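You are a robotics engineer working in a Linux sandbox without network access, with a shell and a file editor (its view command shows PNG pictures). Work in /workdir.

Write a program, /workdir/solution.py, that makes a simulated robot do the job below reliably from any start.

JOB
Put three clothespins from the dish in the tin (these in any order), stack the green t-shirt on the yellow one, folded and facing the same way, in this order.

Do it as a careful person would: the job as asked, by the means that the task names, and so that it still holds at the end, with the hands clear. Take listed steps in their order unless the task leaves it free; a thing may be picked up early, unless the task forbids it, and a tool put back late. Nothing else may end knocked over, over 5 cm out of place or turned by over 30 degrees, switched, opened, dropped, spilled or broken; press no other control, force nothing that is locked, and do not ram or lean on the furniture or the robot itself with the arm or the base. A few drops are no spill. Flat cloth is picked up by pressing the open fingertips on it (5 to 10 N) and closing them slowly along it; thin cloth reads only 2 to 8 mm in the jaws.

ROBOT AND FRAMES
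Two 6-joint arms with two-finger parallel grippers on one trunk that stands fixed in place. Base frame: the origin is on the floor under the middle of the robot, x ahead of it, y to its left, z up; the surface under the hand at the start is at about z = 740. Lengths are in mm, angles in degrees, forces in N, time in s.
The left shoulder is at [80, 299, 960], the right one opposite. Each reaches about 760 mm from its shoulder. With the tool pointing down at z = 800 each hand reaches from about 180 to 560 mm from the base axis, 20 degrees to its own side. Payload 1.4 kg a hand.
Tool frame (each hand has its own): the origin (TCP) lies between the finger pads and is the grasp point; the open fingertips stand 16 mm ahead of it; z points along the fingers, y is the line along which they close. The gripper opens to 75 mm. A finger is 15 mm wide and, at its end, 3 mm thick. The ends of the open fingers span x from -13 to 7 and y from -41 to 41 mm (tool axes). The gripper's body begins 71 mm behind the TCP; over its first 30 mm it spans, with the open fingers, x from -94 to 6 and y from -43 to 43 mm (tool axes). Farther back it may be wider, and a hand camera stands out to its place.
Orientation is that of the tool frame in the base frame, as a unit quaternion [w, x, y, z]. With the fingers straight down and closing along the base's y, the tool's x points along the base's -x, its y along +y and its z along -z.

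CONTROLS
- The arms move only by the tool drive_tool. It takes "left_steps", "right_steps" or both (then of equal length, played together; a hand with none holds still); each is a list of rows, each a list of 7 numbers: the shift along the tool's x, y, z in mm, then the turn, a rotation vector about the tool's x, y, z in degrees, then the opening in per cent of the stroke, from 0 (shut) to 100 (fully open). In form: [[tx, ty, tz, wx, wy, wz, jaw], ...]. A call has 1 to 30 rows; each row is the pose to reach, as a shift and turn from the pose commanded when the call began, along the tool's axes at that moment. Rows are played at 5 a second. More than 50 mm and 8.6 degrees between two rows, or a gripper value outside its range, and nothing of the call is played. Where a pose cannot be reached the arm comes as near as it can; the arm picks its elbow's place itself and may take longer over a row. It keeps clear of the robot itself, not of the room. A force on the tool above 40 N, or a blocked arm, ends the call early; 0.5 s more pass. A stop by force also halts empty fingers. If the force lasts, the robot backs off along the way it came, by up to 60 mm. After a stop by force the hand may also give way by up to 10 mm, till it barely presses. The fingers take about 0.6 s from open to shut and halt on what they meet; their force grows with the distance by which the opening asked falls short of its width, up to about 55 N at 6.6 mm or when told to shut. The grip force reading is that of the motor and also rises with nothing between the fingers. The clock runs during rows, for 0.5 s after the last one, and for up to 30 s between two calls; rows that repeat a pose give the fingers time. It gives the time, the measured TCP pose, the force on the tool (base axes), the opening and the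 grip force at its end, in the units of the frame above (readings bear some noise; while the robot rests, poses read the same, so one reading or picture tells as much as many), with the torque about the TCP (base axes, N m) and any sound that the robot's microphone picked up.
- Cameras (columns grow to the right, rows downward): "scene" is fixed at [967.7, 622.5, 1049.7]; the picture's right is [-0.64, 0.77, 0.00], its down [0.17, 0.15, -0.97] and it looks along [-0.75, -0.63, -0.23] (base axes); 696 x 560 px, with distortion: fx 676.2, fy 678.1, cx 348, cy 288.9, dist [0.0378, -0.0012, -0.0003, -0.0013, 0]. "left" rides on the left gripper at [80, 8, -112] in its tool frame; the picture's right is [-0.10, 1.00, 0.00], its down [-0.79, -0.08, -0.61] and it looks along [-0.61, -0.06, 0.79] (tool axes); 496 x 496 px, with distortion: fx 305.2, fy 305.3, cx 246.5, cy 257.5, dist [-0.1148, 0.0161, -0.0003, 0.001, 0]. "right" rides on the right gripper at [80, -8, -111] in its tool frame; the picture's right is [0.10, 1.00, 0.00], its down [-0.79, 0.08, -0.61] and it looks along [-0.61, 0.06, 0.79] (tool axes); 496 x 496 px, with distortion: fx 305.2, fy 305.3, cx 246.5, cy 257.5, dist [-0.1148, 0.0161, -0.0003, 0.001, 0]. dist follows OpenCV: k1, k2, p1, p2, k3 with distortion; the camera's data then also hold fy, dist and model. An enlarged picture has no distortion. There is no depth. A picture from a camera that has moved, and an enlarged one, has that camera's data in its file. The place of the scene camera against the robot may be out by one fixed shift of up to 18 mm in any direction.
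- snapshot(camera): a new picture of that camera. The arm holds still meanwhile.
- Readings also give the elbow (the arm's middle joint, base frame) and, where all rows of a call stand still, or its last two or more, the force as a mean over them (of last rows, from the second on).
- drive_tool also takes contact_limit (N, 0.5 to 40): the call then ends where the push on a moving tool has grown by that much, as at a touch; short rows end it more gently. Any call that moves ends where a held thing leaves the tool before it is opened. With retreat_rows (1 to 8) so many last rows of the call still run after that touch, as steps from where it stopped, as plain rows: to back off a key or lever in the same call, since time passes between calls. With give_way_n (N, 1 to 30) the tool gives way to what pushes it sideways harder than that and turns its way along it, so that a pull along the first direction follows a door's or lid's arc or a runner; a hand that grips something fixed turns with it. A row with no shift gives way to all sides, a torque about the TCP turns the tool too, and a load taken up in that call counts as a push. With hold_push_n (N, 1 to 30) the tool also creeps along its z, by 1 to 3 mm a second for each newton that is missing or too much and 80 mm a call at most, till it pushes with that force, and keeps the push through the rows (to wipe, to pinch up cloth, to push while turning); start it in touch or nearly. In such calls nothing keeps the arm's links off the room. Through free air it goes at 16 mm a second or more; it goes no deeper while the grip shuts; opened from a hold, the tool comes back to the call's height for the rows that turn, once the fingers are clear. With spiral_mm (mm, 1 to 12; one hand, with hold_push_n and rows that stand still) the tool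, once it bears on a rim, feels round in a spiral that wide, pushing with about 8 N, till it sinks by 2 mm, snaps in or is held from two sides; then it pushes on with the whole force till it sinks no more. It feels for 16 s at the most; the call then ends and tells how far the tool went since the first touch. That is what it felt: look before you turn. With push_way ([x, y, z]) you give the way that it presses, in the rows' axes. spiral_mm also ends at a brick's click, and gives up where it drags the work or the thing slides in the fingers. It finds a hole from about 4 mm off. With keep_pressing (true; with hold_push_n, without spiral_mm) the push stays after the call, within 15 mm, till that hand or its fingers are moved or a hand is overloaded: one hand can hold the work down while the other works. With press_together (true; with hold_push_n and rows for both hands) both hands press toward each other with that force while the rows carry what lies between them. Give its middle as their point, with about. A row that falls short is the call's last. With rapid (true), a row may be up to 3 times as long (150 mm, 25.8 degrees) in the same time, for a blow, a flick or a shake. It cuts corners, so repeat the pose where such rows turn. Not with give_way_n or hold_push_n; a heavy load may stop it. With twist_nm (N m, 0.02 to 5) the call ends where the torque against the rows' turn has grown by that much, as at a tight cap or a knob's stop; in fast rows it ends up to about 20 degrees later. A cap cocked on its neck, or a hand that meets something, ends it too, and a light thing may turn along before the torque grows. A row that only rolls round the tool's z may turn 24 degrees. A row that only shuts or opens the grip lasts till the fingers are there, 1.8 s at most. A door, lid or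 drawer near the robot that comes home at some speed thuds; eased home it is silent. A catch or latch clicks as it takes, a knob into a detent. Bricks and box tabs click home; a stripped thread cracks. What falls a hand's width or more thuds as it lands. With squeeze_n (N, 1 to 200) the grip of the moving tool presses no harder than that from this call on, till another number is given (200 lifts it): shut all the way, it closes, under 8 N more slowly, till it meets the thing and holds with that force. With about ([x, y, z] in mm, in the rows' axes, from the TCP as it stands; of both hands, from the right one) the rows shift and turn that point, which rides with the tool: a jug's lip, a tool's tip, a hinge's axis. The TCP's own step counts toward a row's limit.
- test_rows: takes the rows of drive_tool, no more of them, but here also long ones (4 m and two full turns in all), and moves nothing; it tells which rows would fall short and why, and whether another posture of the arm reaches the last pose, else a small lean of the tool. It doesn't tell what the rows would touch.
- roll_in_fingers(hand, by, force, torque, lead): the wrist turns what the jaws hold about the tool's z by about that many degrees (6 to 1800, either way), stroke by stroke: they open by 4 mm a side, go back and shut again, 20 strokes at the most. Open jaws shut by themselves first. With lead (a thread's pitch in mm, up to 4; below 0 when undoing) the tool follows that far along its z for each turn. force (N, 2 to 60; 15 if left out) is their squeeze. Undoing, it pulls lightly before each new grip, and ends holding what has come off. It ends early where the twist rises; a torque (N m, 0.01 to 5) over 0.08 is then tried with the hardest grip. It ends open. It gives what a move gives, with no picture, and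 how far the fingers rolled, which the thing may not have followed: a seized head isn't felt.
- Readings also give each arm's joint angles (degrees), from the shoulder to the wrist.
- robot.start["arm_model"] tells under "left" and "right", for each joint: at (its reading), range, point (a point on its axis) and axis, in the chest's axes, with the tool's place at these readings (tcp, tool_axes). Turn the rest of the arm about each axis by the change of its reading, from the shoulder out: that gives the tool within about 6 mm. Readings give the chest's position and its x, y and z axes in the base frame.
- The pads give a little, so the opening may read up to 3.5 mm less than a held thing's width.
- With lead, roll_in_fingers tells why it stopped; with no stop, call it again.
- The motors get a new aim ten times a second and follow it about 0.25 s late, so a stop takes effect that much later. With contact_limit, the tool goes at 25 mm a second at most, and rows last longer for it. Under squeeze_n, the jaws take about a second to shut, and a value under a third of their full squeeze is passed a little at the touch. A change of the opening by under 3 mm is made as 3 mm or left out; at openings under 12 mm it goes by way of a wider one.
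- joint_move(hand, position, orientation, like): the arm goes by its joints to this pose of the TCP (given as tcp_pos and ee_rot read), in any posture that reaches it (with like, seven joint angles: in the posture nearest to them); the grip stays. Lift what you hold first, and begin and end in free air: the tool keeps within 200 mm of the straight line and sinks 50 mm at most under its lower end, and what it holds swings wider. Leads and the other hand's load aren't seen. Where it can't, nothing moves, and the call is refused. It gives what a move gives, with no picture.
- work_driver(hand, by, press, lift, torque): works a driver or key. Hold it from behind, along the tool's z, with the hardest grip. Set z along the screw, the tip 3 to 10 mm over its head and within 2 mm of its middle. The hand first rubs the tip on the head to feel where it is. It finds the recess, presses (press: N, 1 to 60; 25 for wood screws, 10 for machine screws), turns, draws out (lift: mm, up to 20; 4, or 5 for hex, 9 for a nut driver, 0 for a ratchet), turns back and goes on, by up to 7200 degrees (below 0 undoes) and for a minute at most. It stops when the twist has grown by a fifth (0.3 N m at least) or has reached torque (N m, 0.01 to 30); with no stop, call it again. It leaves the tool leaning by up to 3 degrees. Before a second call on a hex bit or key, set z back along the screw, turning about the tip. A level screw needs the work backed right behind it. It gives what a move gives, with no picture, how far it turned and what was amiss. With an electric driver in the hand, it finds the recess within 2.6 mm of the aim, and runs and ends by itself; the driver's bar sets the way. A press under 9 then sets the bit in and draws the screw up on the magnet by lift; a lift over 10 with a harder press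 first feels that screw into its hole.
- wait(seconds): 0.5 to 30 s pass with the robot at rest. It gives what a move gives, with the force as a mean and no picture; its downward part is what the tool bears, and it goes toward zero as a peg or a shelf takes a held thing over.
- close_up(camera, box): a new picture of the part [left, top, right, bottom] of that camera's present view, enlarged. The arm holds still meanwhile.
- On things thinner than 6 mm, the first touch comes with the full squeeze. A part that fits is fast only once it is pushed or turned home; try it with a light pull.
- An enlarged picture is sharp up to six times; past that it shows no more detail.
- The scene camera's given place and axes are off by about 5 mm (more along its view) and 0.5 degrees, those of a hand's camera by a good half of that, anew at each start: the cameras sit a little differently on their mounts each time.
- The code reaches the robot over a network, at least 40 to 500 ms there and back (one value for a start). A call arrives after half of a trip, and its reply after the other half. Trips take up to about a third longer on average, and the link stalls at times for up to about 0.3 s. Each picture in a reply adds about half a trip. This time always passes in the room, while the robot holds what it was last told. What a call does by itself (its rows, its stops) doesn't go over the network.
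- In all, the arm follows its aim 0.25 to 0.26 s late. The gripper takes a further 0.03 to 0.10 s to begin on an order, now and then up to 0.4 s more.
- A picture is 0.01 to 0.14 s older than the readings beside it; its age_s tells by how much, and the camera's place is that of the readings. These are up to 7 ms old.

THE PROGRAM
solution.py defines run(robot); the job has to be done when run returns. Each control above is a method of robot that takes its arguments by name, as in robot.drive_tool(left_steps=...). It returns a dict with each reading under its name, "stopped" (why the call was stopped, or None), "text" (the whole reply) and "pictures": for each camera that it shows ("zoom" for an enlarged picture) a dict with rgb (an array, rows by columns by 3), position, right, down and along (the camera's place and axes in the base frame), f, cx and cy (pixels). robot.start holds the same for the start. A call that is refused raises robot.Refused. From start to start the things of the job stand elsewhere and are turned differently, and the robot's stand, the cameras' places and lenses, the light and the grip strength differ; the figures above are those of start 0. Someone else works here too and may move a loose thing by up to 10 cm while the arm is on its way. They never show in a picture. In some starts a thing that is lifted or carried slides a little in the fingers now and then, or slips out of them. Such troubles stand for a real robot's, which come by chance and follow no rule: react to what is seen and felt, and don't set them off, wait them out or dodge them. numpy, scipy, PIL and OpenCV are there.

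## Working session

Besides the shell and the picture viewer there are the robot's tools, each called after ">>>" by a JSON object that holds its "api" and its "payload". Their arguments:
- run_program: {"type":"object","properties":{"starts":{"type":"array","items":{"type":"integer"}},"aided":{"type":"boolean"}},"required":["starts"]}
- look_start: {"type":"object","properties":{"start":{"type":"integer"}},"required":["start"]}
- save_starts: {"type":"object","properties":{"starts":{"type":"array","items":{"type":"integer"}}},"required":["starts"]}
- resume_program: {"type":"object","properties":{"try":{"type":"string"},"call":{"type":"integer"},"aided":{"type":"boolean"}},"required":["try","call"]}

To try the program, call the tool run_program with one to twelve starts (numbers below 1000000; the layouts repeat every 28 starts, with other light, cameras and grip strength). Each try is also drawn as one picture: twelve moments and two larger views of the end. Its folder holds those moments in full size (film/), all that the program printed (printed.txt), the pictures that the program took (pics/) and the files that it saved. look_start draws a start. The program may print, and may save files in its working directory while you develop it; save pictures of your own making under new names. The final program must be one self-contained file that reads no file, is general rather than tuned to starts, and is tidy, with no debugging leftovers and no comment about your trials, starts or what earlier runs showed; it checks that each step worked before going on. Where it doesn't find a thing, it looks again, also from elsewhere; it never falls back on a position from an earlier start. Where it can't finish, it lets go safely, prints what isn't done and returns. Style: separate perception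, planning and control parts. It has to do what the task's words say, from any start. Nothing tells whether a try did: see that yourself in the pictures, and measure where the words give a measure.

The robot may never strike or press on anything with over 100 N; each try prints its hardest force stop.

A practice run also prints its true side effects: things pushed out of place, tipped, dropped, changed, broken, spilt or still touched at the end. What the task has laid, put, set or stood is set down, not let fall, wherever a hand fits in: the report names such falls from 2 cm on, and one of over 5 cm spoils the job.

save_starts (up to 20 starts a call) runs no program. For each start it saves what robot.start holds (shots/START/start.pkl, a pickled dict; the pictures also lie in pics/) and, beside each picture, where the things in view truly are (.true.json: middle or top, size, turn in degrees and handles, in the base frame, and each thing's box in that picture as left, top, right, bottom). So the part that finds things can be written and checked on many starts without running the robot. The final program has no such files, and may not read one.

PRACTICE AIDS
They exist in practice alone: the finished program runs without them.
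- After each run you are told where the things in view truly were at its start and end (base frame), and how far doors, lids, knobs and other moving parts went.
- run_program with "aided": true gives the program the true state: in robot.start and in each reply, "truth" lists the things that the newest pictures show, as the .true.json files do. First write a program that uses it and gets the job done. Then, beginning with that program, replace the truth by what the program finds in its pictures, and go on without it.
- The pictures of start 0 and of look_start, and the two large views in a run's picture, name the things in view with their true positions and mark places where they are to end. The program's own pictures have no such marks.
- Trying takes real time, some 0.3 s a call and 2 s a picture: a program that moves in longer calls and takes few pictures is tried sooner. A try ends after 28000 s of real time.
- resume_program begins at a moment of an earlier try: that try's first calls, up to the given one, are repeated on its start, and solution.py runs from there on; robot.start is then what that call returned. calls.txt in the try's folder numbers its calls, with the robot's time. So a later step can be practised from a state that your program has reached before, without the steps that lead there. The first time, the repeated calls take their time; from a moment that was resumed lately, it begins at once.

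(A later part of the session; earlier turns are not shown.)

```bash
cd /workdir && cat src/60_job.py
```

```text
# ----------------------------------------------------------------------------
# The job's steps
# ----------------------------------------------------------------------------

class PinJob:
    """Moves three pins into the tin."""

    COUNT = 3

    def __init__(self, worker):
        self.worker, self.arms, self.scene = worker, worker.arms, worker.scene
        self.taken = np.zeros((0, 2))   # the places in the tin that pins cover, along and across it

    def do(self):
        placed = 0
        for attempt in range(5 * self.COUNT):
            try:
                inside = self.count()
                pins = [] if min(inside, placed) >= self.COUNT else self.find_loose_pins()
                if not pins:
                    break
                self.move(pins[(attempt - placed) // 2 % len(pins)])
                placed += 1
            except self.worker.troubles as trouble:
                print(f"Trying again: {trouble}.")
                self.back_off()
        else:
            inside = self.count()
        self.find_dish()
        if inside < self.COUNT - (placed >= self.COUNT):
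            raise Failure("not all three clothespins are seen in the tin")

    def view_over(self, spot):
        self.worker.make_room(["left"])
        return self.worker.view_from("left", at_height(spot - [42, 0], 965), 0, 0)

    def count(self):
        """How many pins are seen in the tin; a pin covers about 0.6 of its box."""
        view = self.view_over(self.scene.tin.middle)
        self.find_tin(view)
        self.taken = covered_in_tin(view, self.scene.tin)
        return round(len(self.taken) * CELL ** 2 / (0.6 * np.prod(PIN.size)))

    def loose_pins(self, view):
        return [pin for pin in find_pins(view) if self.scene.tin.distance(pin.middle) > 0]

    def find_loose_pins(self):
        """Pins outside of the tin, nearest first; looks at the dish, and then all round it."""
        tin, dish = self.scene.tin.middle, self.scene.dish.middle
        for spot in (dish, tin, (tin + dish) / 2 - [0, 170], (tin + dish) / 2 + [0, 150]):
            loose = self.loose_pins(self.view_over(spot))
            if loose:
                break
        return sorted(loose, key=lambda pin: pin.middle[0])

    def find_dish(self):
        """Brings the dish's place up to date; gripping pins may have dragged it."""
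        known = self.scene.dish
        self.scene.dish = find_slab([self.view_over(known.middle)], "blue", DISH, around(known.middle, 140), 0.2) or known

    def find_tin(self, view):
        """Brings the tin's place up to date, with new views if it does not seem to be where it was."""
        known, hand = self.scene.tin, view.hand
        tin = find_container([view], TIN, around(known.middle, 130), 0.3)
        if tin is None or np.linalg.norm(tin.middle - known.middle) > 12 or abs(wrap(tin.yaw - known.yaw, 180)) > 10:
            views = []
            for offset, yaw in (((10, 70), -30), ((-40, 0), 0), ((10, -70), 30)):
                pose = looking(hand, at_height(known.middle + offset, 950), 0, yaw)
                self.arms.move({hand: [pose._replace(opening=self.arms.aim[hand].opening)]}, rest=STILL)
                views.append(self.worker.view(hand))
            tin = find_container(views, TIN, around(known.middle, 160), 0.55)
        if tin is None:
            raise Failure("the tin is not to be seen")
        self.scene.tin = tin._replace(yaw=known.yaw + wrap(tin.yaw - known.yaw, 180))

    def move(self, pin):
        hand, grip = self.aim_at(pin)
        arms = self.arms
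        arms.move({hand: [shifted(grip, UP * 30)]})
        arms.move({hand: [shifted(grip, UP * -3)]}, speed=70, rest=1)
        rise = arms.point(hand)[2] - grip.point[2]
        if rise > 13:
            raise Failure("a finger came down on a clothespin")
        grip = shifted(grip, UP * max(rise - 0.5, -2), 0.0)
        arms.move({hand: [shifted(grip, grip.axes[:, 0] * (k % 2) * 1.5) for k in range(1, 9)]}, squeeze_n=30)
        over = shifted(self.worker.level(hand, plan_pin_place(hand, self.scene.tin, self.taken)), UP * 76)
        lifted = shifted(grip, UP * (36 if self.scene.tin.distance(pin.middle) > 70 else 60))
        arms.move({hand: [lifted, lifted._replace(axes=over.axes)]}, speed=150)
        self.check_grip(hand)
        arms.move({hand: [over._replace(point=at_height(lifted.point, over.point[2])), over]}, speed=180, rest=STILL)
        self.find_tin(self.worker.view(hand))
        place = self.worker.level(hand, plan_pin_place(hand, self.scene.tin, self.taken))
        arms.move({hand: [shifted(place, UP * 58), shifted(place, UP * 20)]}, speed=110, rest=1)
        self.check_grip(hand)
        if arms.point(hand)[2] > place.point[2] + 26:
            raise Failure("the clothespin did not go into the tin")
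        arms.move({hand: [place]}, speed=50, rest=1)
        opening = arms.opening(hand) + 11
        arms.move({hand: [shifted(place, UP * dz, opening) for dz in (1.5, 0, 1.5, 25, 100)]}, squeeze_n=200)

    def aim_at(self, pin):
        """Hovers over a pin till a look from there finds it under the fingers."""
        hand, grip = plan_pin_grip(pin, self.scene.tin, [])
        for _ in range(4):
            self.worker.make_room([hand])
            self.arms.move({hand: [shifted(self.worker.level(hand, grip), UP * 95, STROKE)]}, rest=STILL)
            seen = sorted(self.loose_pins(self.worker.view(hand)), key=lambda other: np.linalg.norm(other.middle - pin.middle))
            if not seen:
                break
            hovering, expected, pin = hand, pin, seen[0]
            hand, grip = plan_pin_grip(pin, self.scene.tin, seen[1:])
            if hand == hovering and np.linalg.norm(pin.middle - expected.middle) < 25:
                return hand, self.worker.level(hand, grip)
        raise Failure("a clothespin is not where it was")

    def check_grip(self, hand):
        if not 6 < self.arms.opening(hand) < 27:
            raise Failure("the hand holds no clothespin")

    def back_off(self):
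        """Sets down a pin that is still held, on the free table, and lifts the hands."""
        arms = self.arms
        for hand in self.worker.holders():
            spot = np.array([self.scene.tin.middle[0] + 60, self.scene.lane()[1] - 60])
            down = self.worker.level(hand, tips_at(spot, TABLE_Z + 4, tool_axes(bearing(hand, spot))))
            arms.move({hand: [arms.step(hand, UP * 70), shifted(down, UP * 90), down]}, speed=100)
        arms.move({hand: [arms.step(hand, UP * dz, max(arms.opening(hand), 30)) for dz in (2, 0, max(900 - arms.aim[hand].point[2], 2))]
                   for hand in HANDS}, squeeze_n=200)


# A fold along the shirt: where it lies, how far its flap is drawn toward the collar, and how the hand goes about it.
SideFold = namedtuple("SideFold", "half_width back opening inset rise sweep")


class ShirtJob:
    """Spreads the green shirt face down, folds it and lays it on the pile."""

    CORNER_FOLD = SideFold(half_width=76, back=0, opening=28, inset=6, rise=0.9, sweep=22)
    SLEEVE_FOLD = SideFold(half_width=89, back=30, opening=36, inset=12, rise=0.65, sweep=45)
    HEM_SHORT = 103.0   # the strip's length less the way of the hands that fold it
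    MOST_STEPS, MOST_FOLDS = 45, 5

    def __init__(self, worker):
        self.worker, self.arms, self.scene = worker, worker.arms, worker.scene
        self.bed, self.hem_spot, self.home = plan_bed(self.scene), plan_hem_spot(self.scene), None
        self.holds, self.pick_ups, self.folds = [], 0, 0

    def do(self):
        for _ in range(self.MOST_STEPS):
            try:
                self.return_pile()
                shirt = self.worker.look_at_shirt()
                flat = self.ready_to_fold(shirt)
                if flat is None:
                    self.spread(shirt)
                    continue
                self.holds, self.folds = [], self.folds + 1
                self.fold_hem(self.fold_sides(shirt, flat), flat.yaw)
                fault = self.stack(flat.yaw)
                if fault is None or self.folds >= self.MOST_FOLDS:
                    break
                print(f"Folding again: {fault}.")
            except self.worker.troubles as trouble:
                print(f"Trying again: {trouble}.")
                self.worker.recover()
        else:
            fault = "the green t-shirt is not folded and stacked"
        self.return_pile()
        if fault is not None:
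            raise Failure(fault)

    # Spreading

    def ready_to_fold(self, shirt):
        """The shirt's place if it lies flat and face down on its bed, else None."""
        flat, misfit = fit_flat(shirt, 0, (self.bed.yaw,))
        body_misfit = fit_flat(shirt, 270, (flat.yaw,))[1]
        patience = 1 + 0.15 * max(self.holds.count("hem") - 1, 0)
        on_bed = abs(flat.yaw - self.bed.yaw) < 12 and np.linalg.norm(flat.collar - self.bed.collar) < 50
        if on_bed and misfit < 10 * patience and body_misfit < 7 * patience and shirt.print_area() < 500:
            return flat
        return None

    def spread(self, shirt):
        """Lifts the shirt by the best hold that it offers and lays it out; starts afresh where that leads nowhere."""
        worker, bed = self.worker, self.bed
        name, wishes = plan_hold(shirt, self.scene, self.holds[-1] if self.holds else None) or (None, None)
        if name is None or len(self.holds) >= 10 or self.holds[-3:] == [name] * 3:
            name, wishes = None, plan_pick_up(shirt, self.scene, self.pick_ups % 3)
            self.holds, self.pick_ups = [], self.pick_ups + 1
        self.holds.append(name)
        middle = np.array([470.0, np.clip(self.scene.lane_middle(), -70, 70)])
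        if len(wishes) == 1:
            (holder, wish), = wishes.items()
            worker.hang_up(holder, wish, shirt)
            length = worker.take_lowest(holder)
            gap = np.clip(0.75 * length, 200, 330)
            worker.carry_abreast([(middle, 1270, gap, 80, 80)])
            worker.lay_toward(worker.stretch(middle, 1270, max(gap, length - 20), 80, 80), 310, 320, roll=80)
        elif name == "hem":
            worker.pinch(wishes, shirt)
            worker.lift(bed.place(260, 0), 220)
            worker.carry_abreast([(bed.place(110, 0), 1190, 220, 45)])
            gap = worker.stretch(bed.place(110, 0), 1190, 235, 45)
            if gap < 318:
                worker.lay_away(gap, bed)
            else:
                self.holds[-1] = "side"
                worker.lay_toward(gap, 310, 320)
        else:
            worker.pinch(wishes, shirt)
            worker.lift(middle, 260)
            worker.carry_abreast([(middle, 1250, 280, 75)])
            gap = worker.stretch(middle, 1250, 300, 75)
            worker.lay_toward(gap, *((300, 305, self.hem_spot) if name == "sleeves" else (310, 320)))

    # Folding

    def fold_sides(self, shirt, flat):
        """Folds in the corners of the hem, then the sleeves, which those folds draw toward the hem; gives the strip."""
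        along, across = flat.axes()
        hem = shirt.edge(shirt.section(flat.place(370, 0), across)[0], along) - along * 22
        for hand in HANDS:
            self.fold_in(hand, shirt, flat, hem, self.CORNER_FOLD)
        shirt = self.worker.look_at_shirt()
        neck = flat.place(0, find_neck(shirt, flat))
        chest = hem + unit(neck - hem) * 283
        chest += across * ((neck - chest) @ across) / 2
        for hand in HANDS:
            self.fold_in(hand, shirt, flat, chest, self.SLEEVE_FOLD)
        return self.fold_in_again(flat, hem, chest)

    def fold_in_again(self, flat, hem, chest):
        """Looks at the strip, and folds in a corner or a sleeve that has come open."""
        along, across = flat.axes()
        strip, changed = self.worker.look_at_shirt(TABLE_Z + 10), False
        for hand in HANDS:
            tip = strip.tip(across * SIDE[hand])
            ahead = min((tip - hem) @ along, 0)
            middle = hem + (chest - hem) * ahead / ((chest - hem) @ along)
            fold = self.CORNER_FOLD._replace(back=ahead) if ahead > -130 else self.SLEEVE_FOLD._replace(back=0)
            if (tip - middle) @ across * SIDE[hand] > fold.half_width + 42:
                self.fold_in(hand, strip, flat, middle, fold)
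                changed = True
        return self.worker.look_at_shirt(TABLE_Z + 10) if changed else strip

    def fold_in(self, hand, shirt, flat, middle, fold):
        """Folds in the edge that lies abreast of a place on the shirt's middle line."""
        along, outward = flat.axes() * [[1], [SIDE[hand]]]
        wish = Wish(shirt.edge(middle, outward) - outward * fold.inset, -outward, 60, fold.opening, flat.yaw, 25)
        travel = 2 * ((self.worker.pinch({hand: wish}, shirt)[hand] - middle) @ outward - fold.half_width) - 16
        self.worker.fold_over({hand: -outward * max(travel, 30)}, fold.rise, 6, fold.sweep, fold.opening * 2 / 3,
                              last_shift=-along * fold.back)

    def fold_hem(self, strip, yaw):
        """Folds the strip's hem up to the middle of its shoulders."""
        worker, along, across = self.worker, heading(yaw), heading(yaw + 90)
        box = strip.box(yaw)
        (chest, width), (hem, _) = (strip.section(box.place(share * box.size[0], 0), across) for share in (-0.3, 0.42))
        if not (150 < width < 215 and box.size[1] < 235 and box.size[0] > 380):
            raise Failure("the t-shirt's sides are not folded in")
        outward = {hand: unit(along + across * SIDE[hand]) for hand in HANDS}
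        spots = worker.pinch({hand: Wish(strip.tip(way) - way * 20, -way, 48, 46.0, yaw - SIDE[hand] * 55, 10, (45, 48, 51))
                              for hand, way in outward.items()}, strip, 10)
        deeper = {hand: np.clip(box.size[0] / 2 - 20 - box.local(spot)[0], 0, 20) for hand, spot in spots.items()}
        worker.fold_over({hand: unit(chest - hem) * (box.size[0] - self.HEM_SHORT - 2 * deeper[hand]) for hand in HANDS},
                         0.65, 14, 45, 24.0, {hand: tool_axes(yaw - SIDE[hand] * 80, 36) for hand in HANDS})

    # Stacking

    def stack(self, yaw):
        """Lays the packet on the pile; tells what is not neat about it there, or gives None."""
        packet = self.worker.look_at_shirt(TABLE_Z + 15)
        spots, length = self.find_fold(packet, yaw)
        if self.fetch_pile(np.linalg.norm(spots["left"] - spots["right"]), length):
            packet = self.worker.look_at_shirt(TABLE_Z + 15)
            spots, length = self.find_fold(packet, yaw)
        self.turn_onto_pile(packet, spots, yaw, length)
        return self.check_stack()

    def find_fold(self, packet, yaw):
        """The two places at which to take the packet's fold, and the packet's length."""
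        along, across = heading(yaw), heading(yaw + 90)
        middle, width = packet.section(packet.edge(packet.middle, along) - along * 30, across)
        length = packet.box(yaw).size[0]
        if not (135 < width < 220 and 195 < length < 262):
            raise Failure("the t-shirt is not folded to size")
        gap = max(width - 38, 118)
        return {hand: packet.edge(middle + across * SIDE[hand] * gap / 2, along) - along * 12 for hand in HANDS}, length

    def fetch_pile(self, gap, length):
        """Finds the pile and slides it within reach; tells whether it had to be slid."""
        for pushes in range(4):
            self.find_pile()
            shift = plan_pile_shift(self.scene.pile, gap - 10, length)
            if not shift.any():
                return pushes > 0
            self.worker.push_pile(shift + unit(shift) * 10)
        raise Failure("the pile does not come within reach")

    def return_pile(self):
        """Slides the pile back to where it stood; tells whether it had to be slid."""
        way_home = np.zeros(2) if self.home is None else self.home - self.scene.pile.middle
        if abs(way_home @ self.scene.pile.axes()[1]) < 20:
            return False
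        self.worker.push_pile(way_home + unit(way_home) * 2)
        return True

    def views_of_pile(self):
        self.worker.make_room(["right"])
        pile = self.scene.pile
        return [self.worker.view_from("right", at_height(pile.place(along, across), z), 0, pile.yaw + yaw)
                for along, across, z, yaw in ((-75, 0, 1000, 0), (40, 70, 970, -25), (110, 0, 930, 0), (40, -70, 970, 25))]

    def find_pile(self):
        pile = find_slab(self.views_of_pile(), "yellow", PILE, around(self.scene.pile.middle, 200), 0.3)
        if pile is None:
            raise Failure("the yellow t-shirt is not to be seen")
        self.scene.pile = pile
        if self.home is None:
            self.home = pile.middle

    def turn_onto_pile(self, packet, spots, yaw, length):
        """Lifts the packet by the corners of its fold, and lays it on the pile with its front up."""
        worker, pile = self.worker, self.scene.pile
        inward = {hand: heading(yaw - 90 * SIDE[hand]) for hand in HANDS}
        spots = worker.pinch({hand: Wish(spots[hand], way, 16, 50.0, angle_of(way), 0, FOLD_LEANS)
                              for hand, way in inward.items()}, packet, 15)
        middle, gap = (spots["left"] + spots["right"]) / 2, np.linalg.norm(spots["left"] - spots["right"])
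        worker.carry_both([hold_fold(middle - heading(yaw) * back, TABLE_Z + height, yaw, gap)
                           for back, height in ((35, 90), (100, 190), (135, 255), (115, 305))], speed=150)
        worker.set_down(plan_lay_on_pile(pile, gap, length), 120)
        worker.let_go({hand: -heading(pile.yaw) * 22 for hand in HANDS}, 30.0)

    def look_at_stack(self):
        views = self.views_of_pile()
        shirt = find_shirt(views, self.scene.pile.top + 12)
        if shirt is None or self.scene.pile.distance(shirt.middle) > 0:
            raise Failure("the green t-shirt is not on the pile")
        return shirt, views

    def check_stack(self):
        """Tells what is not neat about the stack, or gives None; a pile that was fetched is slid home and checked again.

        The first folds have to keep well within the limits.
        """
        limit = 0.82 if self.folds <= 2 else 0.95
        shirt, views = self.look_at_stack()
        edges = (edge_error(shirt, self.scene.pile, views) / NEAT_WITHIN, "does not lie on the pile's edges")
        offset = self.scene.pile.middle - shirt.middle
        share, fault = max(edges, *shape_faults(shirt, self.scene.pile.yaw))
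        for _ in range(3):
            if share > limit or not self.return_pile():
                break
            shirt, _ = self.look_at_stack()
            self.scene.pile = self.scene.pile._replace(middle=shirt.middle + offset)
            share, fault = max(shape_faults(shirt, self.scene.pile.yaw))
        return f"the green t-shirt {fault}" if share > limit else None


def run(robot):
    worker = Worker(robot)
    try:
        worker.survey()
    except worker.troubles as trouble:
        print(f"Nothing is done: {trouble}.")
        return
    for job in (PinJob, ShirtJob):
        try:
            job(worker).do()
        except worker.troubles as trouble:
            print(f"Not done: {trouble}.")
            worker.recover()
    try:
        worker.make_room([])
    except worker.troubles as trouble:
        print(f"The hands are not clear: {trouble}.")
```

```bash
cd /workdir && cat src/00_head.py src/40_plan.py
```

```text
"""Puts three clothespins in the tin, then spreads, folds and stacks the green t-shirt.

Parts: geometry, perception, planning, control, and the job's steps.
Lengths are in mm and angles in degrees, in the robot's base frame.
"""
from collections import namedtuple
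from itertools import permutations, product

import cv2
import numpy as np
from scipy.ndimage import map_coordinates
from scipy.optimize import least_squares
from scipy.spatial.transform import Rotation

HANDS = ("left", "right")
OTHER = {"left": "right", "right": "left"}
SIDE = {"left": 1.0, "right": -1.0}
TABLE_Z = 740.0
TIP_AHEAD = 16.0        # fingertips ahead of the TCP
STROKE = 75.0           # widest opening of a gripper
UP = np.array([0.0, 0.0, 1.0])

Step = namedtuple("Step", "point axes opening")


class Failure(Exception):
    """A step that could not be done."""


# ----------------------------------------------------------------------------
# Planning: poses of the hands, and the place to spread the shirt
# ----------------------------------------------------------------------------

# Place, lean and camera direction of the left and the right hand for surveying the table.
FIRST_VIEWPOINTS = ((((300, 170, 1060), 12, 0), ((300, -170, 1060), 12, 0)),
                    (((360, 330, 980), 0, -25), ((340, -330, 1000), 0, 0)),
                    (((400, 200, 930), 0, 35), ((380, -200, 950), 5, -45)),
                    (((380, 400, 1000), 10, -10), ((520, -330, 1070), 25, 0)),
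                    (((300, 280, 1000), 20, 5), ((300, -60, 1040), 15, 30)))
MORE_VIEWPOINTS = ((((330, 460, 1020), 10, 0), ((330, -460, 1020), 10, 0)),
                   (((430, 140, 1040), 25, 20), ((430, -140, 1040), 25, -20)))


def looking(hand, point, lean=0.0, yaw=None):
    return Step(np.array(point, float), tool_axes(bearing(hand, point), lean, yaw), STROKE)


def holding(hand, point, lean, roll=0.0):
    """A shut hand that leans away from its arm's base."""
    return Step(np.array(point, float), tool_axes(bearing(hand, point), lean) @ turn("z", roll), 0.0)


def facing(hand, spot, z, distance, lean, swing=0.0):
    """A hand whose camera looks from the side at what hangs over a spot."""
    toward = bearing(hand, spot) - SIDE[hand] * swing
    axes = tool_axes(toward, lean)
    return Step(at_height(spot - heading(toward) * distance, z) - axes @ CAMERA, axes, STROKE)


def tips_at(spot, z, axes, opening=0.0):
    return Step(at_height(spot, z) - TIP_AHEAD * axes[:, 2], axes, opening)


def resting_on(spot, z, axes, opening):
    """The fingertips over a spot, with their lowest corner at a height."""
    return tips_at(spot, z - 7 * min(axes[2, 0], 0) + abs(axes[2, 1]) * opening / 2, axes, opening)


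def shifted(step, shift, opening=None):
    return Step(step.point + shift, step.axes, step.opening if opening is None else opening)


HOVER = 45.0


def hovering(step, height=HOVER):
    """The pose from which a hand looks at the place where it is going to pinch."""
    return shifted(step, UP * height - step.axes[:, 2] * 35)


def hand_points(step):
    """Points all over the outside of a gripper and its camera."""
    shares = np.linspace(0, 1, 9)[:, None, None]
    points = [(finger[:4] + shares * (finger[4:] - finger[:4])).reshape(-1, 3) for finger in gripper_parts(step.opening)[1:]]
    points.append([(x, y * half_width, z) for x in (-94, -44, 6) for y in (-1, 0, 1)
                   for z, half_width in ((-71, 43), (-101, 44), (-115, 54))])
    points.append(CAMERA + np.array([[x, y, z] for x in (-20, 20) for y in (-28, 28) for z in (-20, 20)]))
    return np.concatenate(points) @ step.axes.T + step.point


def is_free(hand, step, boxes, margin=8.0):
    """Whether the arm can go down to a step without touching any of the boxes."""
    if not all(reachable(hand, step.point + rise * UP, step.axes, 2) for rise in (0, 30)):
        return False
    points = hand_points(step)
    return not any(np.any((box.distance(points) < margin) & (points[:, 2] < box.top + margin)) for box in boxes)


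# Where a pinch is wanted, and how far it may move inward, turn and lean; the first lean is the best.
Wish = namedtuple("Wish", "start inward deepest opening yaw play leans z",
                  defaults=(sorted(range(-12, 52, 3), key=abs), TABLE_Z))
Pinch = namedtuple("Pinch", "step spot cost")


def plan_pinch(hand, wish, scene):
    """The pose with both fingertips level that comes nearest to a wish; None if there is none."""
    boxes = scene.obstacles(wish.z)
    choices = sorted((abs(off) + abs(lean - wish.leans[0]), wish.yaw + off, lean)
                     for off in range(-wish.play, wish.play + 1, 5) for lean in wish.leans)
    for depth in range(0, wish.deepest + 1, 4):
        spot = wish.start + wish.inward * depth
        for cost, toward, lean in choices:
            step = resting_on(spot, wish.z, tool_axes(toward, lean), wish.opening)
            if is_free(hand, step, boxes) and clear_of_trunk(hovering(step).point, step.axes, 2):
                return Pinch(step, spot, cost + 4 * depth)
    return None


def at_tip(hand, shirt, tip, deepest):
    spot = shirt.inside(tip, 16)
    return Wish(spot, unit(spot - tip), deepest, 40.0, bearing(hand, spot), 45)


def helpful_holds(shirt, last):
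    """The holds that bring the shirt nearer to lying flat and face down, best first, as a name and a tip for each hand.

    A shirt that hangs from a diagonal is laid as a triangle whose far tip is a sleeve. It is then laid by its
    sleeves, which spreads the hem, and at last by the hem. It ends face down only if each hand holds the side
    that is to lie on its side; else it is hung from a corner by the hand that should have that corner.
    """
    flat, misfit = fit_flat(shirt)
    body, body_misfit = fit_flat(shirt, 270, (-20, 0, 20))
    hem_is_spread = body_misfit < 8 and abs(body.yaw) < 35
    face = -1 if shirt.print_area() > (1500 if last == "sleeves" else 150) else 1
    if shirt.area > 110000 and misfit < 21 or shirt.area > 100000 and misfit < 30 and not hem_is_spread:
        hem, sleeve = ({hand: flat.corner(shirt, part, face * SIDE[hand]) for hand in HANDS} for part in ("hem", "sleeve"))
    elif hem_is_spread:
        hem = {hand: body.corner(shirt, "hem", face * SIDE[hand]) for hand in HANDS}
        sleeve = {hand: shirt.tip(heading(115 * face * SIDE[hand])) for hand in HANDS}
    else:
        return triangle_holds(shirt, last)
    return ([("hem", hem)] * (last != "hem") + [("sleeves", sleeve)] * bool(sleeve["left"][1] > sleeve["right"][1] + 200)
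            + [("diagonal", {hand: sleeve[hand], OTHER[hand]: hem[OTHER[hand]]}) for hand in HANDS]
            + [("corner", {hand: part[hand]}) for part in (sleeve, hem) for hand in HANDS])


def triangle_holds(shirt, last):
    """The holds for a triangle. A shallow one ends in a corner of the hem, a deep one in a sleeve.

    A deep one that shows the print has its sleeves on the right sides.
    """
    ends = {hand: shirt.tip(heading(115 * SIDE[hand])) for hand in HANDS}
    base = ends["left"] - ends["right"]
    away = -normal_of(unit(base))
    far = shirt.tip(away)
    depth = (far - ends["left"]) @ away
    if np.linalg.norm(base) < 350 or depth < 170:
        return []
    near, remote = sorted(HANDS, key=lambda hand: np.linalg.norm(ends[hand] - far))
    holds = [("hem", {near: ends[near], remote: far})] * bool(depth < 243)
    if shirt.print_area() > 500 or last in ("corner", "diagonal"):
        return holds + [("sleeves", {remote: ends[remote], near: far})]
    return holds + [("corner", {remote: far}), ("corner", {near: ends[remote]})]


def arms_cross(tips):
    """Whether one hand would come under or beyond the other arm."""
    return tips["left"][1] < tips["right"][1] + 70 or any(
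        np.linalg.norm(np.linspace(arm_base(hand), tips[hand]) - tips[OTHER[hand]], axis=1).min() < 210 for hand in HANDS)


def plan_hold(shirt, scene, last):
    """The name and the wishes of the best hold that the hands reach without crossing, or None."""
    for name, tips in helpful_holds(shirt, last):
        if len(tips) == 2 and arms_cross(tips):
            continue
        wishes = {hand: at_tip(hand, shirt, tip, {"hem": 20, "sleeves": 52}.get(name, 32)) for hand, tip in tips.items()}
        if all(plan_pinch(hand, wish, scene) for hand, wish in wishes.items()):
            return name, wishes
    return None


def plan_pick_up(shirt, scene, skip):
    """A hand's wish at one of the tips that stand out the most, or in the middle of a shirt that lies on the pile."""
    if scene.pile.distance(shirt.middle) == 0:
        spot = (shirt.middle + scene.pile.middle) / 2
        return {"right": Wish(spot, unit(scene.pile.middle - spot), 20, 40.0, bearing("right", spot), 45)._replace(z=scene.pile.top + 4)}
    tips = []
    for tip in sorted((shirt.tip(way) for way in COMPASS), key=lambda tip: -np.linalg.norm(tip - shirt.middle)):
        if all(np.linalg.norm(tip - other) > 40 for other in tips):
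            tips.append(tip)
    for deepest in (8, 100):
        plans = []
        for tip, hand in product(tips, HANDS):
            wish = at_tip(hand, shirt, tip, deepest)
            pinch = plan_pinch(hand, wish, scene)
            if pinch is not None:
                askew = abs(wrap(angle_of(tip - shirt.middle) - bearing(hand, tip)))
                plans.append((pinch.cost + max(askew - 90, 0) / 2 - np.linalg.norm(tip - shirt.middle), {hand: wish}))
        if plans:
            return sorted(plans, key=lambda plan: plan[0])[skip % len(plans)][1]
    raise Failure("no hand reaches the t-shirt")


def plan_pin_grip(pin, tin, others):
    """A hand and its plainest pose across a pin; close to other things it opens less, tilts, and grips off the middle."""
    choices = product(range(0, 40, 2), (0, -14, 14), (0, -12, 12, -24, 24), (40.0, 29.0))
    for lean, tilt, along, opening in sorted(choices, key=lambda c: c[0] + 3 * abs(c[1]) + 2 * abs(c[2]) - 2 * c[3]):
        for hand in HANDS:
            toward = bearing(hand, pin.middle)
            for yaw in sorted((pin.yaw, pin.yaw + 180), key=lambda yaw: abs(wrap(yaw - toward))):
                axes = tool_axes(toward, lean, yaw) @ twist([tilt, 0, 0])
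                step = resting_on(pin.place(along, 0), TABLE_Z + (2.0 if tilt else 5.5), axes, opening)
                if is_free(hand, step, [tin, *others], 0.5 if tilt else 3.0):
                    return hand, step
    if others:
        return plan_pin_grip(pin, tin, [])
    raise Failure("no hand reaches a clothespin")


def plan_pin_place(hand, tin, taken):
    """The pose that sets a pin across the tin, beside the others or, if there is no room, on them."""
    def overlap(along, half_width):
        return np.sum(np.abs(taken[:, 0] - along) < half_width)

    along = min((-27, 27, *sorted(range(-30, 31, 3), key=abs)), key=lambda along: overlap(along, 14) // 10)
    spot = tin.place(along, 0)
    toward = bearing(hand, spot)
    yaw = toward + wrap(tin.yaw + 90 - toward, 180)
    rise = 14 if overlap(along, 7) > 60 else 3 * (overlap(along, 22) > 60)
    return tips_at(spot, TABLE_Z + 7 + rise, tool_axes(toward, 0, yaw))


def plan_bed(scene):
    """Where the spread shirt has the most room, with its collar at the table's near edge."""
    def cost(flat):
        outline = flat.outline()
        lacking = [3 * (16 - scene.tin.distance(outline).min()), (16 - scene.dish.distance(outline).min()) / 2,
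                   0.3 * (scene.lane()[0] + 20 - outline[:, 1].min()), 0.4 * (235 - flat.collar[0]), 7 * (flat.yaw - 8)]
        lacking += [np.linalg.norm(flat.place(SHIRT_LENGTH, SIDE[hand] * 60) - arm_base(hand)) - 675 for hand in HANDS]
        if scene.basket is not None:
            room = scene.basket.distance(outline).min()
            lacking += [0.8 * (80 - room), 3 * (48 - room)]
        return np.square(np.maximum(lacking, 0)).sum() + flat.yaw ** 2 / 2 + (flat.collar[1] - scene.lane_middle() / 2) ** 2 / 400

    right, left = scene.lane()
    return min((Flat(np.array([max(scene.calibration.near_edge(y) - 38, 195) + ahead, y]), yaw) for ahead in (0, 20, 40)
                for y in np.arange(right + 130, left - 200, 4) for yaw in range(-8, 15, 2)), key=cost)


def plan_hem_spot(scene):
    """Where the middle of the hem is set down so that both hands reach its corners well."""
    def cost(spot):
        corners = {hand: spot + [0, SIDE[hand] * 150] for hand in HANDS}
        lacking = [1.5 * (60 - scene.dish.distance(corners["left"])), (scene.lane()[0] + 40 - corners["right"][1]) / 2,
                   corners["left"][1] - scene.lane()[1], (590 - spot[0]) / 2]
        lacking += [np.linalg.norm(corners[hand] - arm_base(hand)) - 600 for hand in HANDS]
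        if scene.basket is not None:
            lacking.append(75 - scene.basket.distance(corners["right"]))
        return np.square(np.maximum(lacking, 0)).sum() + (spot[1] - scene.lane_middle()) ** 2 / 100

    return min((np.array(spot) for spot in product(range(520, 591, 10), np.arange(*scene.lane(), 10))), key=cost)


def plan_hem_down(scene, bed, gap):
    """The poses in which the hands let go of the hem's corners; a stretched arm droops, so they keep above the table."""
    ends = {}
    for hand in HANDS:
        spot = bed.place(410, SIDE[hand] * gap / 2)
        z = TABLE_Z + (20 if scene.dish.distance(spot) < 28 else 12)
        pinch = plan_pinch(hand, Wish(spot, -bed.axes()[0], 80, 30.0, bearing(hand, spot), 60, (35, 40, 30, 45, 50, 25), z), scene)
        if pinch is None:
            raise Failure("there is no room to lay the t-shirt out")
        ends[hand] = pinch.step._replace(opening=0.0)
    return ends


FOLD_LEANS = (29, 26, 23, 20, 16, 12)


def hold_fold(middle, z, yaw, gap, sag=0.0):
    """Both hands at the corners of a packet's fold, leaning toward each other; the left one is aimed higher by its sag."""
    return {hand: tips_at(middle + heading(yaw + 90) * SIDE[hand] * gap / 2, z + sag * (hand == "left"),
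                          tool_axes(yaw - SIDE[hand] * 90, FOLD_LEANS[0])) for hand in HANDS}


def plan_lay_on_pile(pile, gap, length):
    """The way of the hands that sets a hanging packet's collar on the pile's far end and draws its fold to the near end."""
    hang, near_end = length - 14, PILE_MIDDLE - length / 2 + 25
    return [hold_fold(pile.place(near_end + ahead, 0), pile.top + height, pile.yaw, gap, sag) for ahead, height, sag in (
        (hang + 8, hang + 55, 6), (hang + 8, hang + 14, 6), (hang - 16, hang - 22, 6), (hang * 0.47, hang * 0.53, 3),
        (26, 42, 0), (0, 14, 0))]


def plan_pile_shift(pile, gap, length):
    """The shift toward the lane that brings the pile within the reach of both hands."""
    for distance in range(0, 260, 5):
        shift = heading(93) * distance
        try:
            for steps in plan_lay_on_pile(pile._replace(middle=pile.middle + shift), gap, length):
                for hand, step in steps.items():
                    within_reach(hand, step.point, step.axes, (0,))
        except Failure:
            continue
        return shift
    raise Failure("the pile is out of reach")
```

```bash
cd /workdir && cat src/50_control.py src/55_skills.py
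```

```text
# ----------------------------------------------------------------------------
# Control
# ----------------------------------------------------------------------------

STILL = 3   # rows of rest before a picture


class Arms:
    """Moves the hands along routes of steps and keeps the newest readings."""

    ROW_SHIFT, ROW_TURN, MOST_ROWS, ROWS_A_SECOND = 49.0, 8.4, 30, 5

    def __init__(self, robot):
        self.robot, self.readings = robot, robot.start
        self.aim = {hand: Step(*self.pose(hand), self.opening(hand)) for hand in HANDS}
        self.mount = {hand: self._camera_in_tool(hand, robot.start["pictures"][hand]) for hand in HANDS}
        self.swaying = set()    # hands that were seen to be slow in coming to rest
        self.stopped = set()    # hands whose aim is known only roughly since a stop

    def pose(self, hand):
        w, x, y, z = self.readings[hand + "_ee_rot"]
        return np.array(self.readings[hand + "_tcp_pos"], float), Rotation.from_quat([x, y, z, w]).as_matrix()

    def point(self, hand):
        return self.pose(hand)[0]

    def opening(self, hand):
        return float(self.readings[hand + "_grip_width"])

    def _camera_in_tool(self, hand, picture):
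        point, axes = self.pose(hand)
        return (np.array(picture["position"], float) - point) @ axes

    def view(self, hand):
        """A picture of a hand's camera, taken when that arm has come to rest."""
        if hand in self.swaying:
            self.readings = self.robot.wait(seconds=0.8)
        picture = self.robot.snapshot(camera=hand)["pictures"][hand]
        if hand not in self.swaying and np.linalg.norm(self._camera_in_tool(hand, picture) - self.mount[hand]) > 1.4:
            self.swaying.add(hand)
            return self.view(hand)
        if hand in self.stopped and self.aim[hand].opening > 0:
            self.stopped.remove(hand)
            self.aim[hand] = Step(*self.pose(hand), self.aim[hand].opening)
        return View(hand, picture, *self.pose(hand), self.readings[hand + "_joint angles"], self.opening(hand))

    def step(self, hand, shift=(0, 0, 0), opening=None):
        """The hand's present aim, shifted or with another opening."""
        aim = self.aim[hand]
        return Step(aim.point + shift, aim.axes, aim.opening if opening is None else opening)

    def move(self, routes, speed=240.0, rest=0, **options):
        """Follows a route of steps with each hand, in time with one another."""
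        rows = [{hand: self.aim[hand] for hand in routes}]
        for leg in zip(*routes.values()):
            goals = {hand: self._settled(hand, step) for hand, step in zip(routes, leg)}
            for row in self._between(rows[-1], goals, min(speed / self.ROWS_A_SECOND, self.ROW_SHIFT)):
                row = {hand: self._settled(hand, step) for hand, step in row.items()}
                rows += self._between(rows[-1], row, self.ROW_SHIFT)
        rows = rows[1:] + rows[-1:] * rest
        for first in range(0, len(rows), self.MOST_ROWS):
            self._play(rows[first:first + self.MOST_ROWS], options)

    @staticmethod
    def _settled(hand, step):
        return step._replace(axes=within_reach(hand, step.point, step.axes))

    def _between(self, starts, goals, stride):
        turns = {hand: tilt_and_roll(hand, starts[hand], goals[hand]) for hand in goals}
        count = int(np.ceil(max(max(np.linalg.norm(goals[hand].point - starts[hand].point) / stride,
                                    np.linalg.norm(turns[hand]) / self.ROW_TURN, 1.0) for hand in goals) - 1e-6))
        return [{hand: Step(start.point + share * (goals[hand].point - start.point),
                            start.axes @ twist(share * turns[hand] * [1, 1, 0]) @ turn("z", share * turns[hand][2]),
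                            start.opening + share * (goals[hand].opening - start.opening))
                 for hand, start in starts.items()} for share in np.arange(1, count + 1) / count]

    def _play(self, rows, options):
        steps = {}
        for hand in rows[0]:
            aim = self.aim[hand]
            steps[hand + "_steps"] = [
                [*((row[hand].point - aim.point) @ aim.axes).tolist(), *twist_between(aim.axes, row[hand].axes).tolist(),
                 float(np.clip(100 * row[hand].opening / STROKE, 0, 100))] for row in rows]
        self.readings = self.robot.drive_tool(**steps, **options)
        trouble = self.readings["stopped"] or next((key for key in self.readings if "out of reach" in key), None)
        if not trouble:
            self.aim.update(rows[-1])
            return
        for hand in HANDS:
            shut = self.aim[hand].opening == 0 and self.opening(hand) < 26
            self.aim[hand] = Step(*self.pose(hand), 0.0 if shut else self.opening(hand))
        self.stopped.update(HANDS)
        raise Failure(f"a move was stopped: {trouble}")


class Worker:
    """The skills that the job is made of: looking, pinching, carrying and laying cloth."""

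    LEAST_CLOTH = 0.8       # the thinnest grip that holds cloth

    def __init__(self, robot):
        self.arms = Arms(robot)
        self.troubles = (Failure, robot.Refused)
        self.scene = None

    # Looking

    def survey(self):
        """Looks over the table with both hands, from more places if something is not found."""
        views = [self.arms.view(hand) for hand in HANDS]
        for viewpoints in (FIRST_VIEWPOINTS, MORE_VIEWPOINTS):
            for pair in viewpoints:
                self.arms.move({hand: [looking(hand, *pose)] for hand, pose in zip(HANDS, pair)}, rest=STILL)
                views += [self.arms.view(hand) for hand in HANDS]
            self.scene = Scene(views)
            if not self.scene.missing():
                return
        raise Failure("not found: " + ", ".join(self.scene.missing()))

    def view(self, hand):
        return self.scene.calibration.apply(self.arms.view(hand))

    def view_from(self, hand, point, lean=0.0, yaw=None):
        self.arms.move({hand: [looking(hand, point, lean, yaw)]}, rest=STILL)
        return self.scene.calibration.refine([self.arms.view(hand)])[0]

    def look_at_shirt(self, z=TABLE_Z + 5):
        """The shirt's silhouette, from over the lane and, where part of it is out of view, from further aside."""
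        views = []
        for apart in (135, 300):
            for x, height, lean in ((290, 1060, 8), (480, 1050, 22)):
                self.arms.move({hand: [looking(hand, (x, self.scene.lane_middle() + SIDE[hand] * apart, height), lean, 0)]
                                for hand in HANDS}, rest=STILL)
                views += [self.arms.view(hand) for hand in HANDS]
            shirt = find_shirt(self.scene.calibration.refine(views, z), z)
            if shirt is not None and not (grown(shirt.mask, 3) & shirt.unseen).any():
                break
        if shirt is None:
            raise Failure("the green t-shirt is not to be seen")
        return shirt

    # Moving

    def level(self, hand, step):
        """The step to command so that the tool is truly turned as the step says."""
        joints = joint_angles(hand, step.point, step.axes)
        if joints is None:
            return step
        error = step.axes @ turn("z", SIDE[hand] * joints[-1]) @ self.scene.calibration.error[hand][:3]
        return step._replace(axes=twist(error).T @ step.axes)

    def aside(self, hand):
        return looking(hand, (300, SIDE[hand] * max(SIDE[hand] * self.scene.lane_middle() + 400, 385), 1000))

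    def make_room(self, working):
        for hand in HANDS:
            if hand not in working and np.linalg.norm(self.arms.aim[hand].point - self.aside(hand).point) > 5:
                self.arms.move({hand: [self.aside(hand)]})

    def holders(self):
        return [hand for hand in HANDS if self.arms.aim[hand].opening == 0 and self.arms.opening(hand) > self.LEAST_CLOTH]

    def carry(self, routes, **options):
        """Moves, and makes sure that nothing has slipped out of a hand."""
        before = self.holders()
        self.arms.move(routes, **options)
        if set(before) - set(self.holders()):
            raise Failure("the t-shirt slipped out of a hand")

    def carry_both(self, pairs, **options):
        self.carry({hand: [pair[hand] for pair in pairs] for hand in HANDS}, **options)

    def set_down(self, pairs, speed):
        """Carries the cloth down with both hands; to meet something just short of the end is no trouble."""
        try:
            self.carry_both(pairs, speed=speed)
        except Failure:
            if any(np.linalg.norm(self.arms.point(hand) - step.point) > 25 for hand, step in pairs[-1].items()):
                raise

    def shut(self, routes):
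        """Plays closing rows; cloth that gives way in the jaws may stop them, and then they are finished."""
        try:
            self.arms.move(routes)
        except Failure:
            self.arms.move({hand: [self.arms.step(hand, UP * dz, 0.0) for dz in (-3, 0, -3, 0)] for hand in routes})

    # Cloth on the table

    def pinch(self, wishes, shirt, thickness=4.0):
        """Pinches up the cloth with each hand, aimed by a look from close above, and gives the places.

        A hand that catches no cloth tries once more, further in.
        """
        pinches = {hand: plan_pinch(hand, wish, self.scene) for hand, wish in wishes.items()}
        if None in pinches.values():
            raise Failure("a hand does not reach its place on the t-shirt")
        self.make_room(wishes)
        for further, heights in ((0, (115, HOVER)), (12, (HOVER,))):
            empty, goals = [hand for hand in wishes if hand not in self.holders()], {}
            self.arms.move({hand: [hovering(self.level(hand, pinches[hand].step), height) for height in heights]
                            for hand in empty}, rest=STILL)
            for hand in empty:
                wish = wishes[hand]
                *shift, sag = shirt.shift_in(self.view(hand), wish.start, wish.z + thickness)
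                wish = wish._replace(start=wish.start + shift + wish.inward * further)
                pinches[hand] = plan_pinch(hand, wish, self.scene) or pinches[hand]
                goals[hand] = shifted(self.level(hand, pinches[hand].step), UP * max(0.8 * sag - 4, 0))
            self.press_and_close(goals, further / 4)
            if set(wishes) <= set(self.holders()):
                return {hand: pinch.spot for hand, pinch in pinches.items()}
        raise Failure("a pinch caught no cloth")

    def press_and_close(self, goals, harder):
        """Presses the open fingertips on the cloth and closes them along it; a stretched arm is softer and is aimed deeper."""
        arms, routes = self.arms, {}
        depth = {hand: np.interp(np.linalg.norm(goal.point[:2] - arm_base(hand)), (230, 480), (0.5, 5.5)) + harder
                 for hand, goal in goals.items()}
        try:
            arms.move({hand: [shifted(goal, UP * height) for height in (42, 24, 8, -depth[hand])] for hand, goal in goals.items()})
        except Failure:
            if any(arms.point(hand)[2] > goal.point[2] + 20 for hand, goal in goals.items()):
                raise
        for hand, goal in goals.items():
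            ease = UP * np.clip(arms.point(hand)[2] - arms.aim[hand].point[2] - max(depth[hand], 3), -4, 20)
            rub = goal.axes[:, 0] * [1.3, 1.3, 0]
            routes[hand] = [arms.step(hand, ease + rub * (-1) ** k, goal.opening * max(1 - k / 3, 0)) for k in range(1, 6)]
            routes[hand].append(arms.step(hand, ease + UP * 12, 0.0))
        self.shut(routes)

    def let_go(self, sweeps, opening=30.0):
        """Opens each hand a little, sweeps it off the cloth and draws it up and back."""
        arms, routes = self.arms, {}
        for hand, sweep in sweeps.items():
            sweep, back = at_height(sweep, 0), arms.aim[hand].axes[:, 2] * [-1, -1, 0]
            sweep[0] = max(sweep[0], min(TRUNK_FRONT + 35 - arms.aim[hand].point[0], -5))
            routes[hand] = [arms.step(hand, shift, opening) for shift in (
                unit(sweep) * 3, unit(sweep) * 6, sweep * 0.6 + UP, sweep + UP * 2,
                sweep * 1.1 + UP * 32, sweep / 2 + UP * 170 + back * 90)]
        arms.move(routes)

    def fold_over(self, shifts, rise, end, sweep, opening, last_axes=None, last_shift=0.0):
        """Carries the pinched cloth over in an arc, shifts it on the way down, and lets go."""
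        routes = {}
        for hand, shift in shifts.items():
            start = self.arms.aim[hand]
            tips = start.point + TIP_AHEAD * start.axes[:, 2]
            turning = np.zeros(3) if last_axes is None else twist_between(start.axes, last_axes[hand])
            routes[hand] = []
            for phase in np.linspace(0, np.pi, 8)[1:]:
                share = (1 - np.cos(phase)) / 4 + phase / np.pi / 2
                height = rise * np.linalg.norm(shift) / 2 * np.sin(phase) + end * share
                spot = tips[:2] + shift * share + last_shift * share ** 3
                routes[hand].append(tips_at(spot, tips[2] + height, start.axes @ twist(turning * share)))
        self.carry(routes, speed=170)
        self.let_go({hand: unit(shift) * sweep for hand, shift in shifts.items()}, opening)

    def push_pile(self, shift):
        """Slides the pile sideways with the open fingers of the right hand."""
        hand, box = "right", self.scene.pile
        way = box.axes()[1] * np.sign(shift @ box.axes()[1])
        start = box.middle - way * (box.size[1] / 2 + 7)
        stops = (start - way * 35, start + shift)
        poses = (tool_axes(angle_of(-way), lean) for lean in range(-8, 40, 2))
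        axes = next((axes for axes in poses if all(is_free(hand, tips_at(stop, TABLE_Z + 8, axes), []) for stop in stops)), None)
        if axes is None:
            raise Failure("the pile is out of reach")

        def at(spot, height):
            return self.level(hand, tips_at(spot, TABLE_Z + height, axes, STROKE))

        self.make_room([hand])
        self.arms.move({hand: [at(stops[0], 190), at(stops[0], 60)]})
        self.arms.move({hand: [at(stops[0], 8), at(start - way * 5, 8), at(stops[1], 8)]}, speed=70, rest=1)
        self.arms.move({hand: [at(stops[1] - way * 25, 10), at(stops[1] - way * 30, 190)]})
        self.scene.pile = box._replace(middle=box.middle + shift)

    # Cloth in the air

    def abreast(self, middle, z, gap, lean, roll=0.0, yaw=0.0):
        """Steps for both shut hands, side by side; roll turns them toward each other."""
        return {hand: holding(hand, at_height(middle + heading(yaw + 90) * SIDE[hand] * gap / 2, z), lean, SIDE[hand] * roll)
                for hand in HANDS}

    def carry_abreast(self, stations, **options):
        self.carry_both([self.abreast(*station) for station in stations], **options)

    def lift(self, middle, gap):
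        """Raises both pinches clear of the table and brings the hands abreast."""
        goals = self.abreast(middle, 1000, gap, 30)
        ways = {hand: at_height(goals[hand].point - self.arms.aim[hand].point, 0) for hand in HANDS}
        self.carry({hand: [self.arms.step(hand, way * 0.03 + UP * 45), self.arms.step(hand, way * 0.3 + UP * 110), goals[hand]]
                    for hand, way in ways.items()})

    def stretch(self, middle, z, gap, lean, roll=0.0):
        """Draws the hands apart till the cloth holds them back; gives the gap at which it is just taut."""
        while gap < 560:
            self.carry_abreast([(middle, z, gap, lean, roll)])
            reached = self.arms.point("left")[1] - self.arms.point("right")[1]
            if gap - reached > 8.5:
                return reached - min(gap - reached, 16) / 3
            gap += 24
        raise Failure("the t-shirt does not come taut")

    def hanging_spot(self, hand):
        return np.array([450.0, np.clip(self.scene.lane_middle(), -50, 50) + 70 * SIDE[hand]])

    def hang_up(self, hand, wish, shirt):
        """Lifts the shirt by one pinch, with the hand rolled so that the cloth hangs free of it."""
        inward = at_height(shirt.middle - self.pinch({hand: wish}, shirt)[hand], 0)
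        roll = np.clip(-angle_of(inward @ self.arms.aim[hand].axes), -108, 108)
        spot, length = self.hanging_spot(hand), 300 if shirt.area < 60000 else 440
        self.carry({hand: [self.arms.step(hand, inward * 0.4 + UP * 150),
                           holding(hand, at_height((shirt.middle + spot) / 2, 850 + length * 0.7), 45, roll / 2),
                           holding(hand, at_height(spot, 980 + length), 80, roll)]})

    def find_lowest(self, holder):
        """Brings the hanging shirt's end before the free hand's camera; gives its height."""
        hand, spot = OTHER[holder], self.hanging_spot(holder)
        self.carry({hand: [facing(hand, spot, 1000, 330, 65)]}, rest=STILL)
        for _ in range(3):
            low = lowest_height(self.view(hand), self.arms.point(holder))
            if low is not None and low < 1090:
                height = np.clip(low, 915, 1030)
                if height != low:
                    self.carry({holder: [self.arms.step(holder, UP * (height - low))]}, speed=160, rest=2)
                return height
            self.carry({holder: [self.arms.step(holder, -UP * 100)]}, speed=160, rest=3)
        raise Failure("no t-shirt is seen to hang from the hand")

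    def take_lowest(self, holder):
        """Takes the hanging shirt's lowest corner with the free hand; gives the distance between the hands."""
        hand, spot, height = OTHER[holder], self.hanging_spot(holder), self.find_lowest(holder)
        for further in (0, 10, 20):
            views = []
            for swing in (-35, 28, 0):
                self.carry({hand: [facing(hand, spot, height, 280, 75, swing)]}, rest=STILL)
                views.append(self.view(hand))
            corner = lowest_corner(views, self.arms.point(holder), height, 24 + further)
            if corner is None:
                continue
            grip = self.level(hand, Step(corner, tool_axes(bearing(hand, corner), 98), STROKE))
            ahead = grip.axes[:, 2]
            grip = shifted(grip, ahead * further / 2)
            self.carry({hand: [shifted(grip, ahead * -90), shifted(grip, ahead * 4)]}, speed=130, rest=1)
            self.shut({hand: [shifted(grip, ahead * (6, 4)[k % 2], opening) for k, opening in enumerate((50, 25, 0, 0, 0))]})
            if hand in self.holders():
                return np.linalg.norm(self.arms.point(holder) - corner)
            self.carry({hand: [shifted(grip, ahead * distance) for distance in (-4, -10, -100)]})
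        raise Failure("the t-shirt's lowest corner was not caught")

    def lay_toward(self, gap, depth, near, far=None, roll=0.0):
        """Sets the hanging shirt's end down at a far spot of the lane and draws the hands toward the robot."""
        right, left = np.add(self.scene.lane(), (40, -55))
        narrow = min(gap, left - right)
        y = np.clip(0 if far is None else far[1], right + narrow / 2, left - narrow / 2)
        far_x, far_y = (near + depth + 20, y) if far is None else far
        stations = [(far_x + 30, depth + 100, 80, 0), (far_x + 25, depth + 45, 75, 0), (far_x, depth, 70, 0),
                    (near + 110, 145, 30, 0.35), (near + 30, 75, 10, 0.9), (near, 32, 0, 1)]
        self.set_down([self.abreast(np.array([x, far_y + (y - far_y) * done]), TABLE_Z + height, gap + (narrow - gap) * done,
                                    lean, roll * (1 - done / 2)) for x, height, lean, done in stations], 200)
        self.let_go({hand: (-10, 0) for hand in HANDS}, 36.0)

    def lay_away(self, gap, bed):
        """Lowers a shirt that hangs by its hem past the table's near edge and draws it over that edge onto its bed."""
        along, ends = at_height(bed.axes()[0], 0), plan_hem_down(self.scene, bed, gap)
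        pairs = [self.abreast(bed.place(ahead, 0), TABLE_Z + height, gap, lean, 0, yaw)
                 for ahead, height, lean, yaw in ((-12, 440, 45, 0), (-12, 330, 35, 0), (110, 270, 35, bed.yaw))]
        pairs += [{hand: shifted(end, UP * above - along * short) for hand, end in ends.items()}
                  for short, above in ((170, 153), (55, 38), (0, 0))]
        self.set_down(pairs, 200)
        self.let_go({hand: along[:2] * 7 for hand in HANDS})

    def recover(self):
        """Frees the hands after a trouble; where setting down fails too, each hand opens and rises by itself."""
        for _ in range(2):
            try:
                return self.put_down()
            except self.troubles as trouble:
                print(f"Could not set down: {trouble}.")
        for hand in HANDS:
            try:
                self.arms.move({hand: [self.arms.step(hand, UP * 3, 50), self.aside(hand)]}, speed=120)
            except self.troubles as trouble:
                print(f"The {hand} hand is not clear: {trouble}.")

    def put_down(self):
        """Sets down whatever the hands hold, in the lane, and lifts them."""
        arms, holders = self.arms, self.holders()
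        for hand in set(HANDS) - set(holders):
            arms.move({hand: [arms.step(hand, UP * 3, 40), arms.step(hand, UP * max(960 - arms.aim[hand].point[2], 6), 40)]})
        if not holders:
            return
        self.make_room(holders)
        if any(arms.aim[hand].point[2] > TABLE_Z + 50 for hand in holders):
            middle = np.array([470.0, self.scene.lane_middle()])
            high = max(1000.0, *(arms.aim[hand].point[2] for hand in holders))
            stations = [self.abreast(middle, z, 200 * (len(holders) - 1), lean) for z, lean in ((high, 50), (TABLE_Z + 80, 10))]
            arms.move({hand: [station[hand] for station in stations] for hand in holders}, speed=180)
        self.let_go({hand: (-10, 0) for hand in holders}, 50.0)
```

```bash
cd /workdir && ls runs | tail -14 && cat tools/stacks.py && timeout 100 python3 tools/stacks.py v/st.jpg runs/028_start54 runs/028_start40 runs/028_start53 runs/028_start42 runs/028_start34 runs/028_start48; ls runs/028_start54
```

```text
026_start17
027_start17
028_start34
028_start36
028_start40
028_start41
028_start42
028_start46
028_start47
028_start48
028_start51
028_start53
028_start54
028_start55
"""stacks.py out RUN...: the last two views of the stack of each try"""
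import sys,glob,cv2,re; sys.path.insert(0,'/workdir/tools'); from mont import mont
ims=[];L=[]
for R in sys.argv[2:]:
    for t in ('pile0','pile1'):
        F=sorted(glob.glob(R+f'/z*_{t}.jpg'),key=lambda f:int(re.search(r'/z(\d+)',f).group(1)))
        if F:
            im=cv2.imread(F[-1]); h,w=im.shape[:2]; im=im[int(h*.1):int(h*.9),int(w*.17):int(w*.83)] if t=='pile0' else im[int(h*.15):int(h*.85),int(w*.1):int(w*.9)]
            ims.append(cv2.resize(im,(490,445) if t=='pile0' else (490,322),interpolation=cv2.INTER_AREA)); L.append(R.split('start')[1])
ims=[cv2.copyMakeBorder(i,0,445-i.shape[0],0,0,cv2.BORDER_CONSTANT) for i in ims]
mont(ims,sys.argv[1],4,1.0,L)
air02.jpg
calls.txt
film
film.png
hov091.jpg
hov124.jpg
hov125.jpg
hov146.jpg
hov153.jpg
hov169.jpg
hov176.jpg
hov191.jpg
hov192.jpg
hov235.jpg
hov236.jpg
log.pkl
log.txt
pics
printed.txt
scene.pkl
solution.py
start.pkl
top01_do.jpg
top01_do.pkl
top03_do.jpg
top03_do.pkl
top04_do.jpg
top04_do.pkl
top05_fold_sides.jpg
top05_fold_sides.pkl
top06_fold_hem.jpg
top06_fold_hem.pkl
top07_stack.jpg
top07_stack.pkl
top08_stack.jpg
top08_stack.pkl
top10_check_stack.jpg
top10_check_stack.pkl
top11_check_stack.jpg
top11_check_stack.pkl
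z09_hang.jpg
z12_pile0.jpg
z13_pile1.jpg
```

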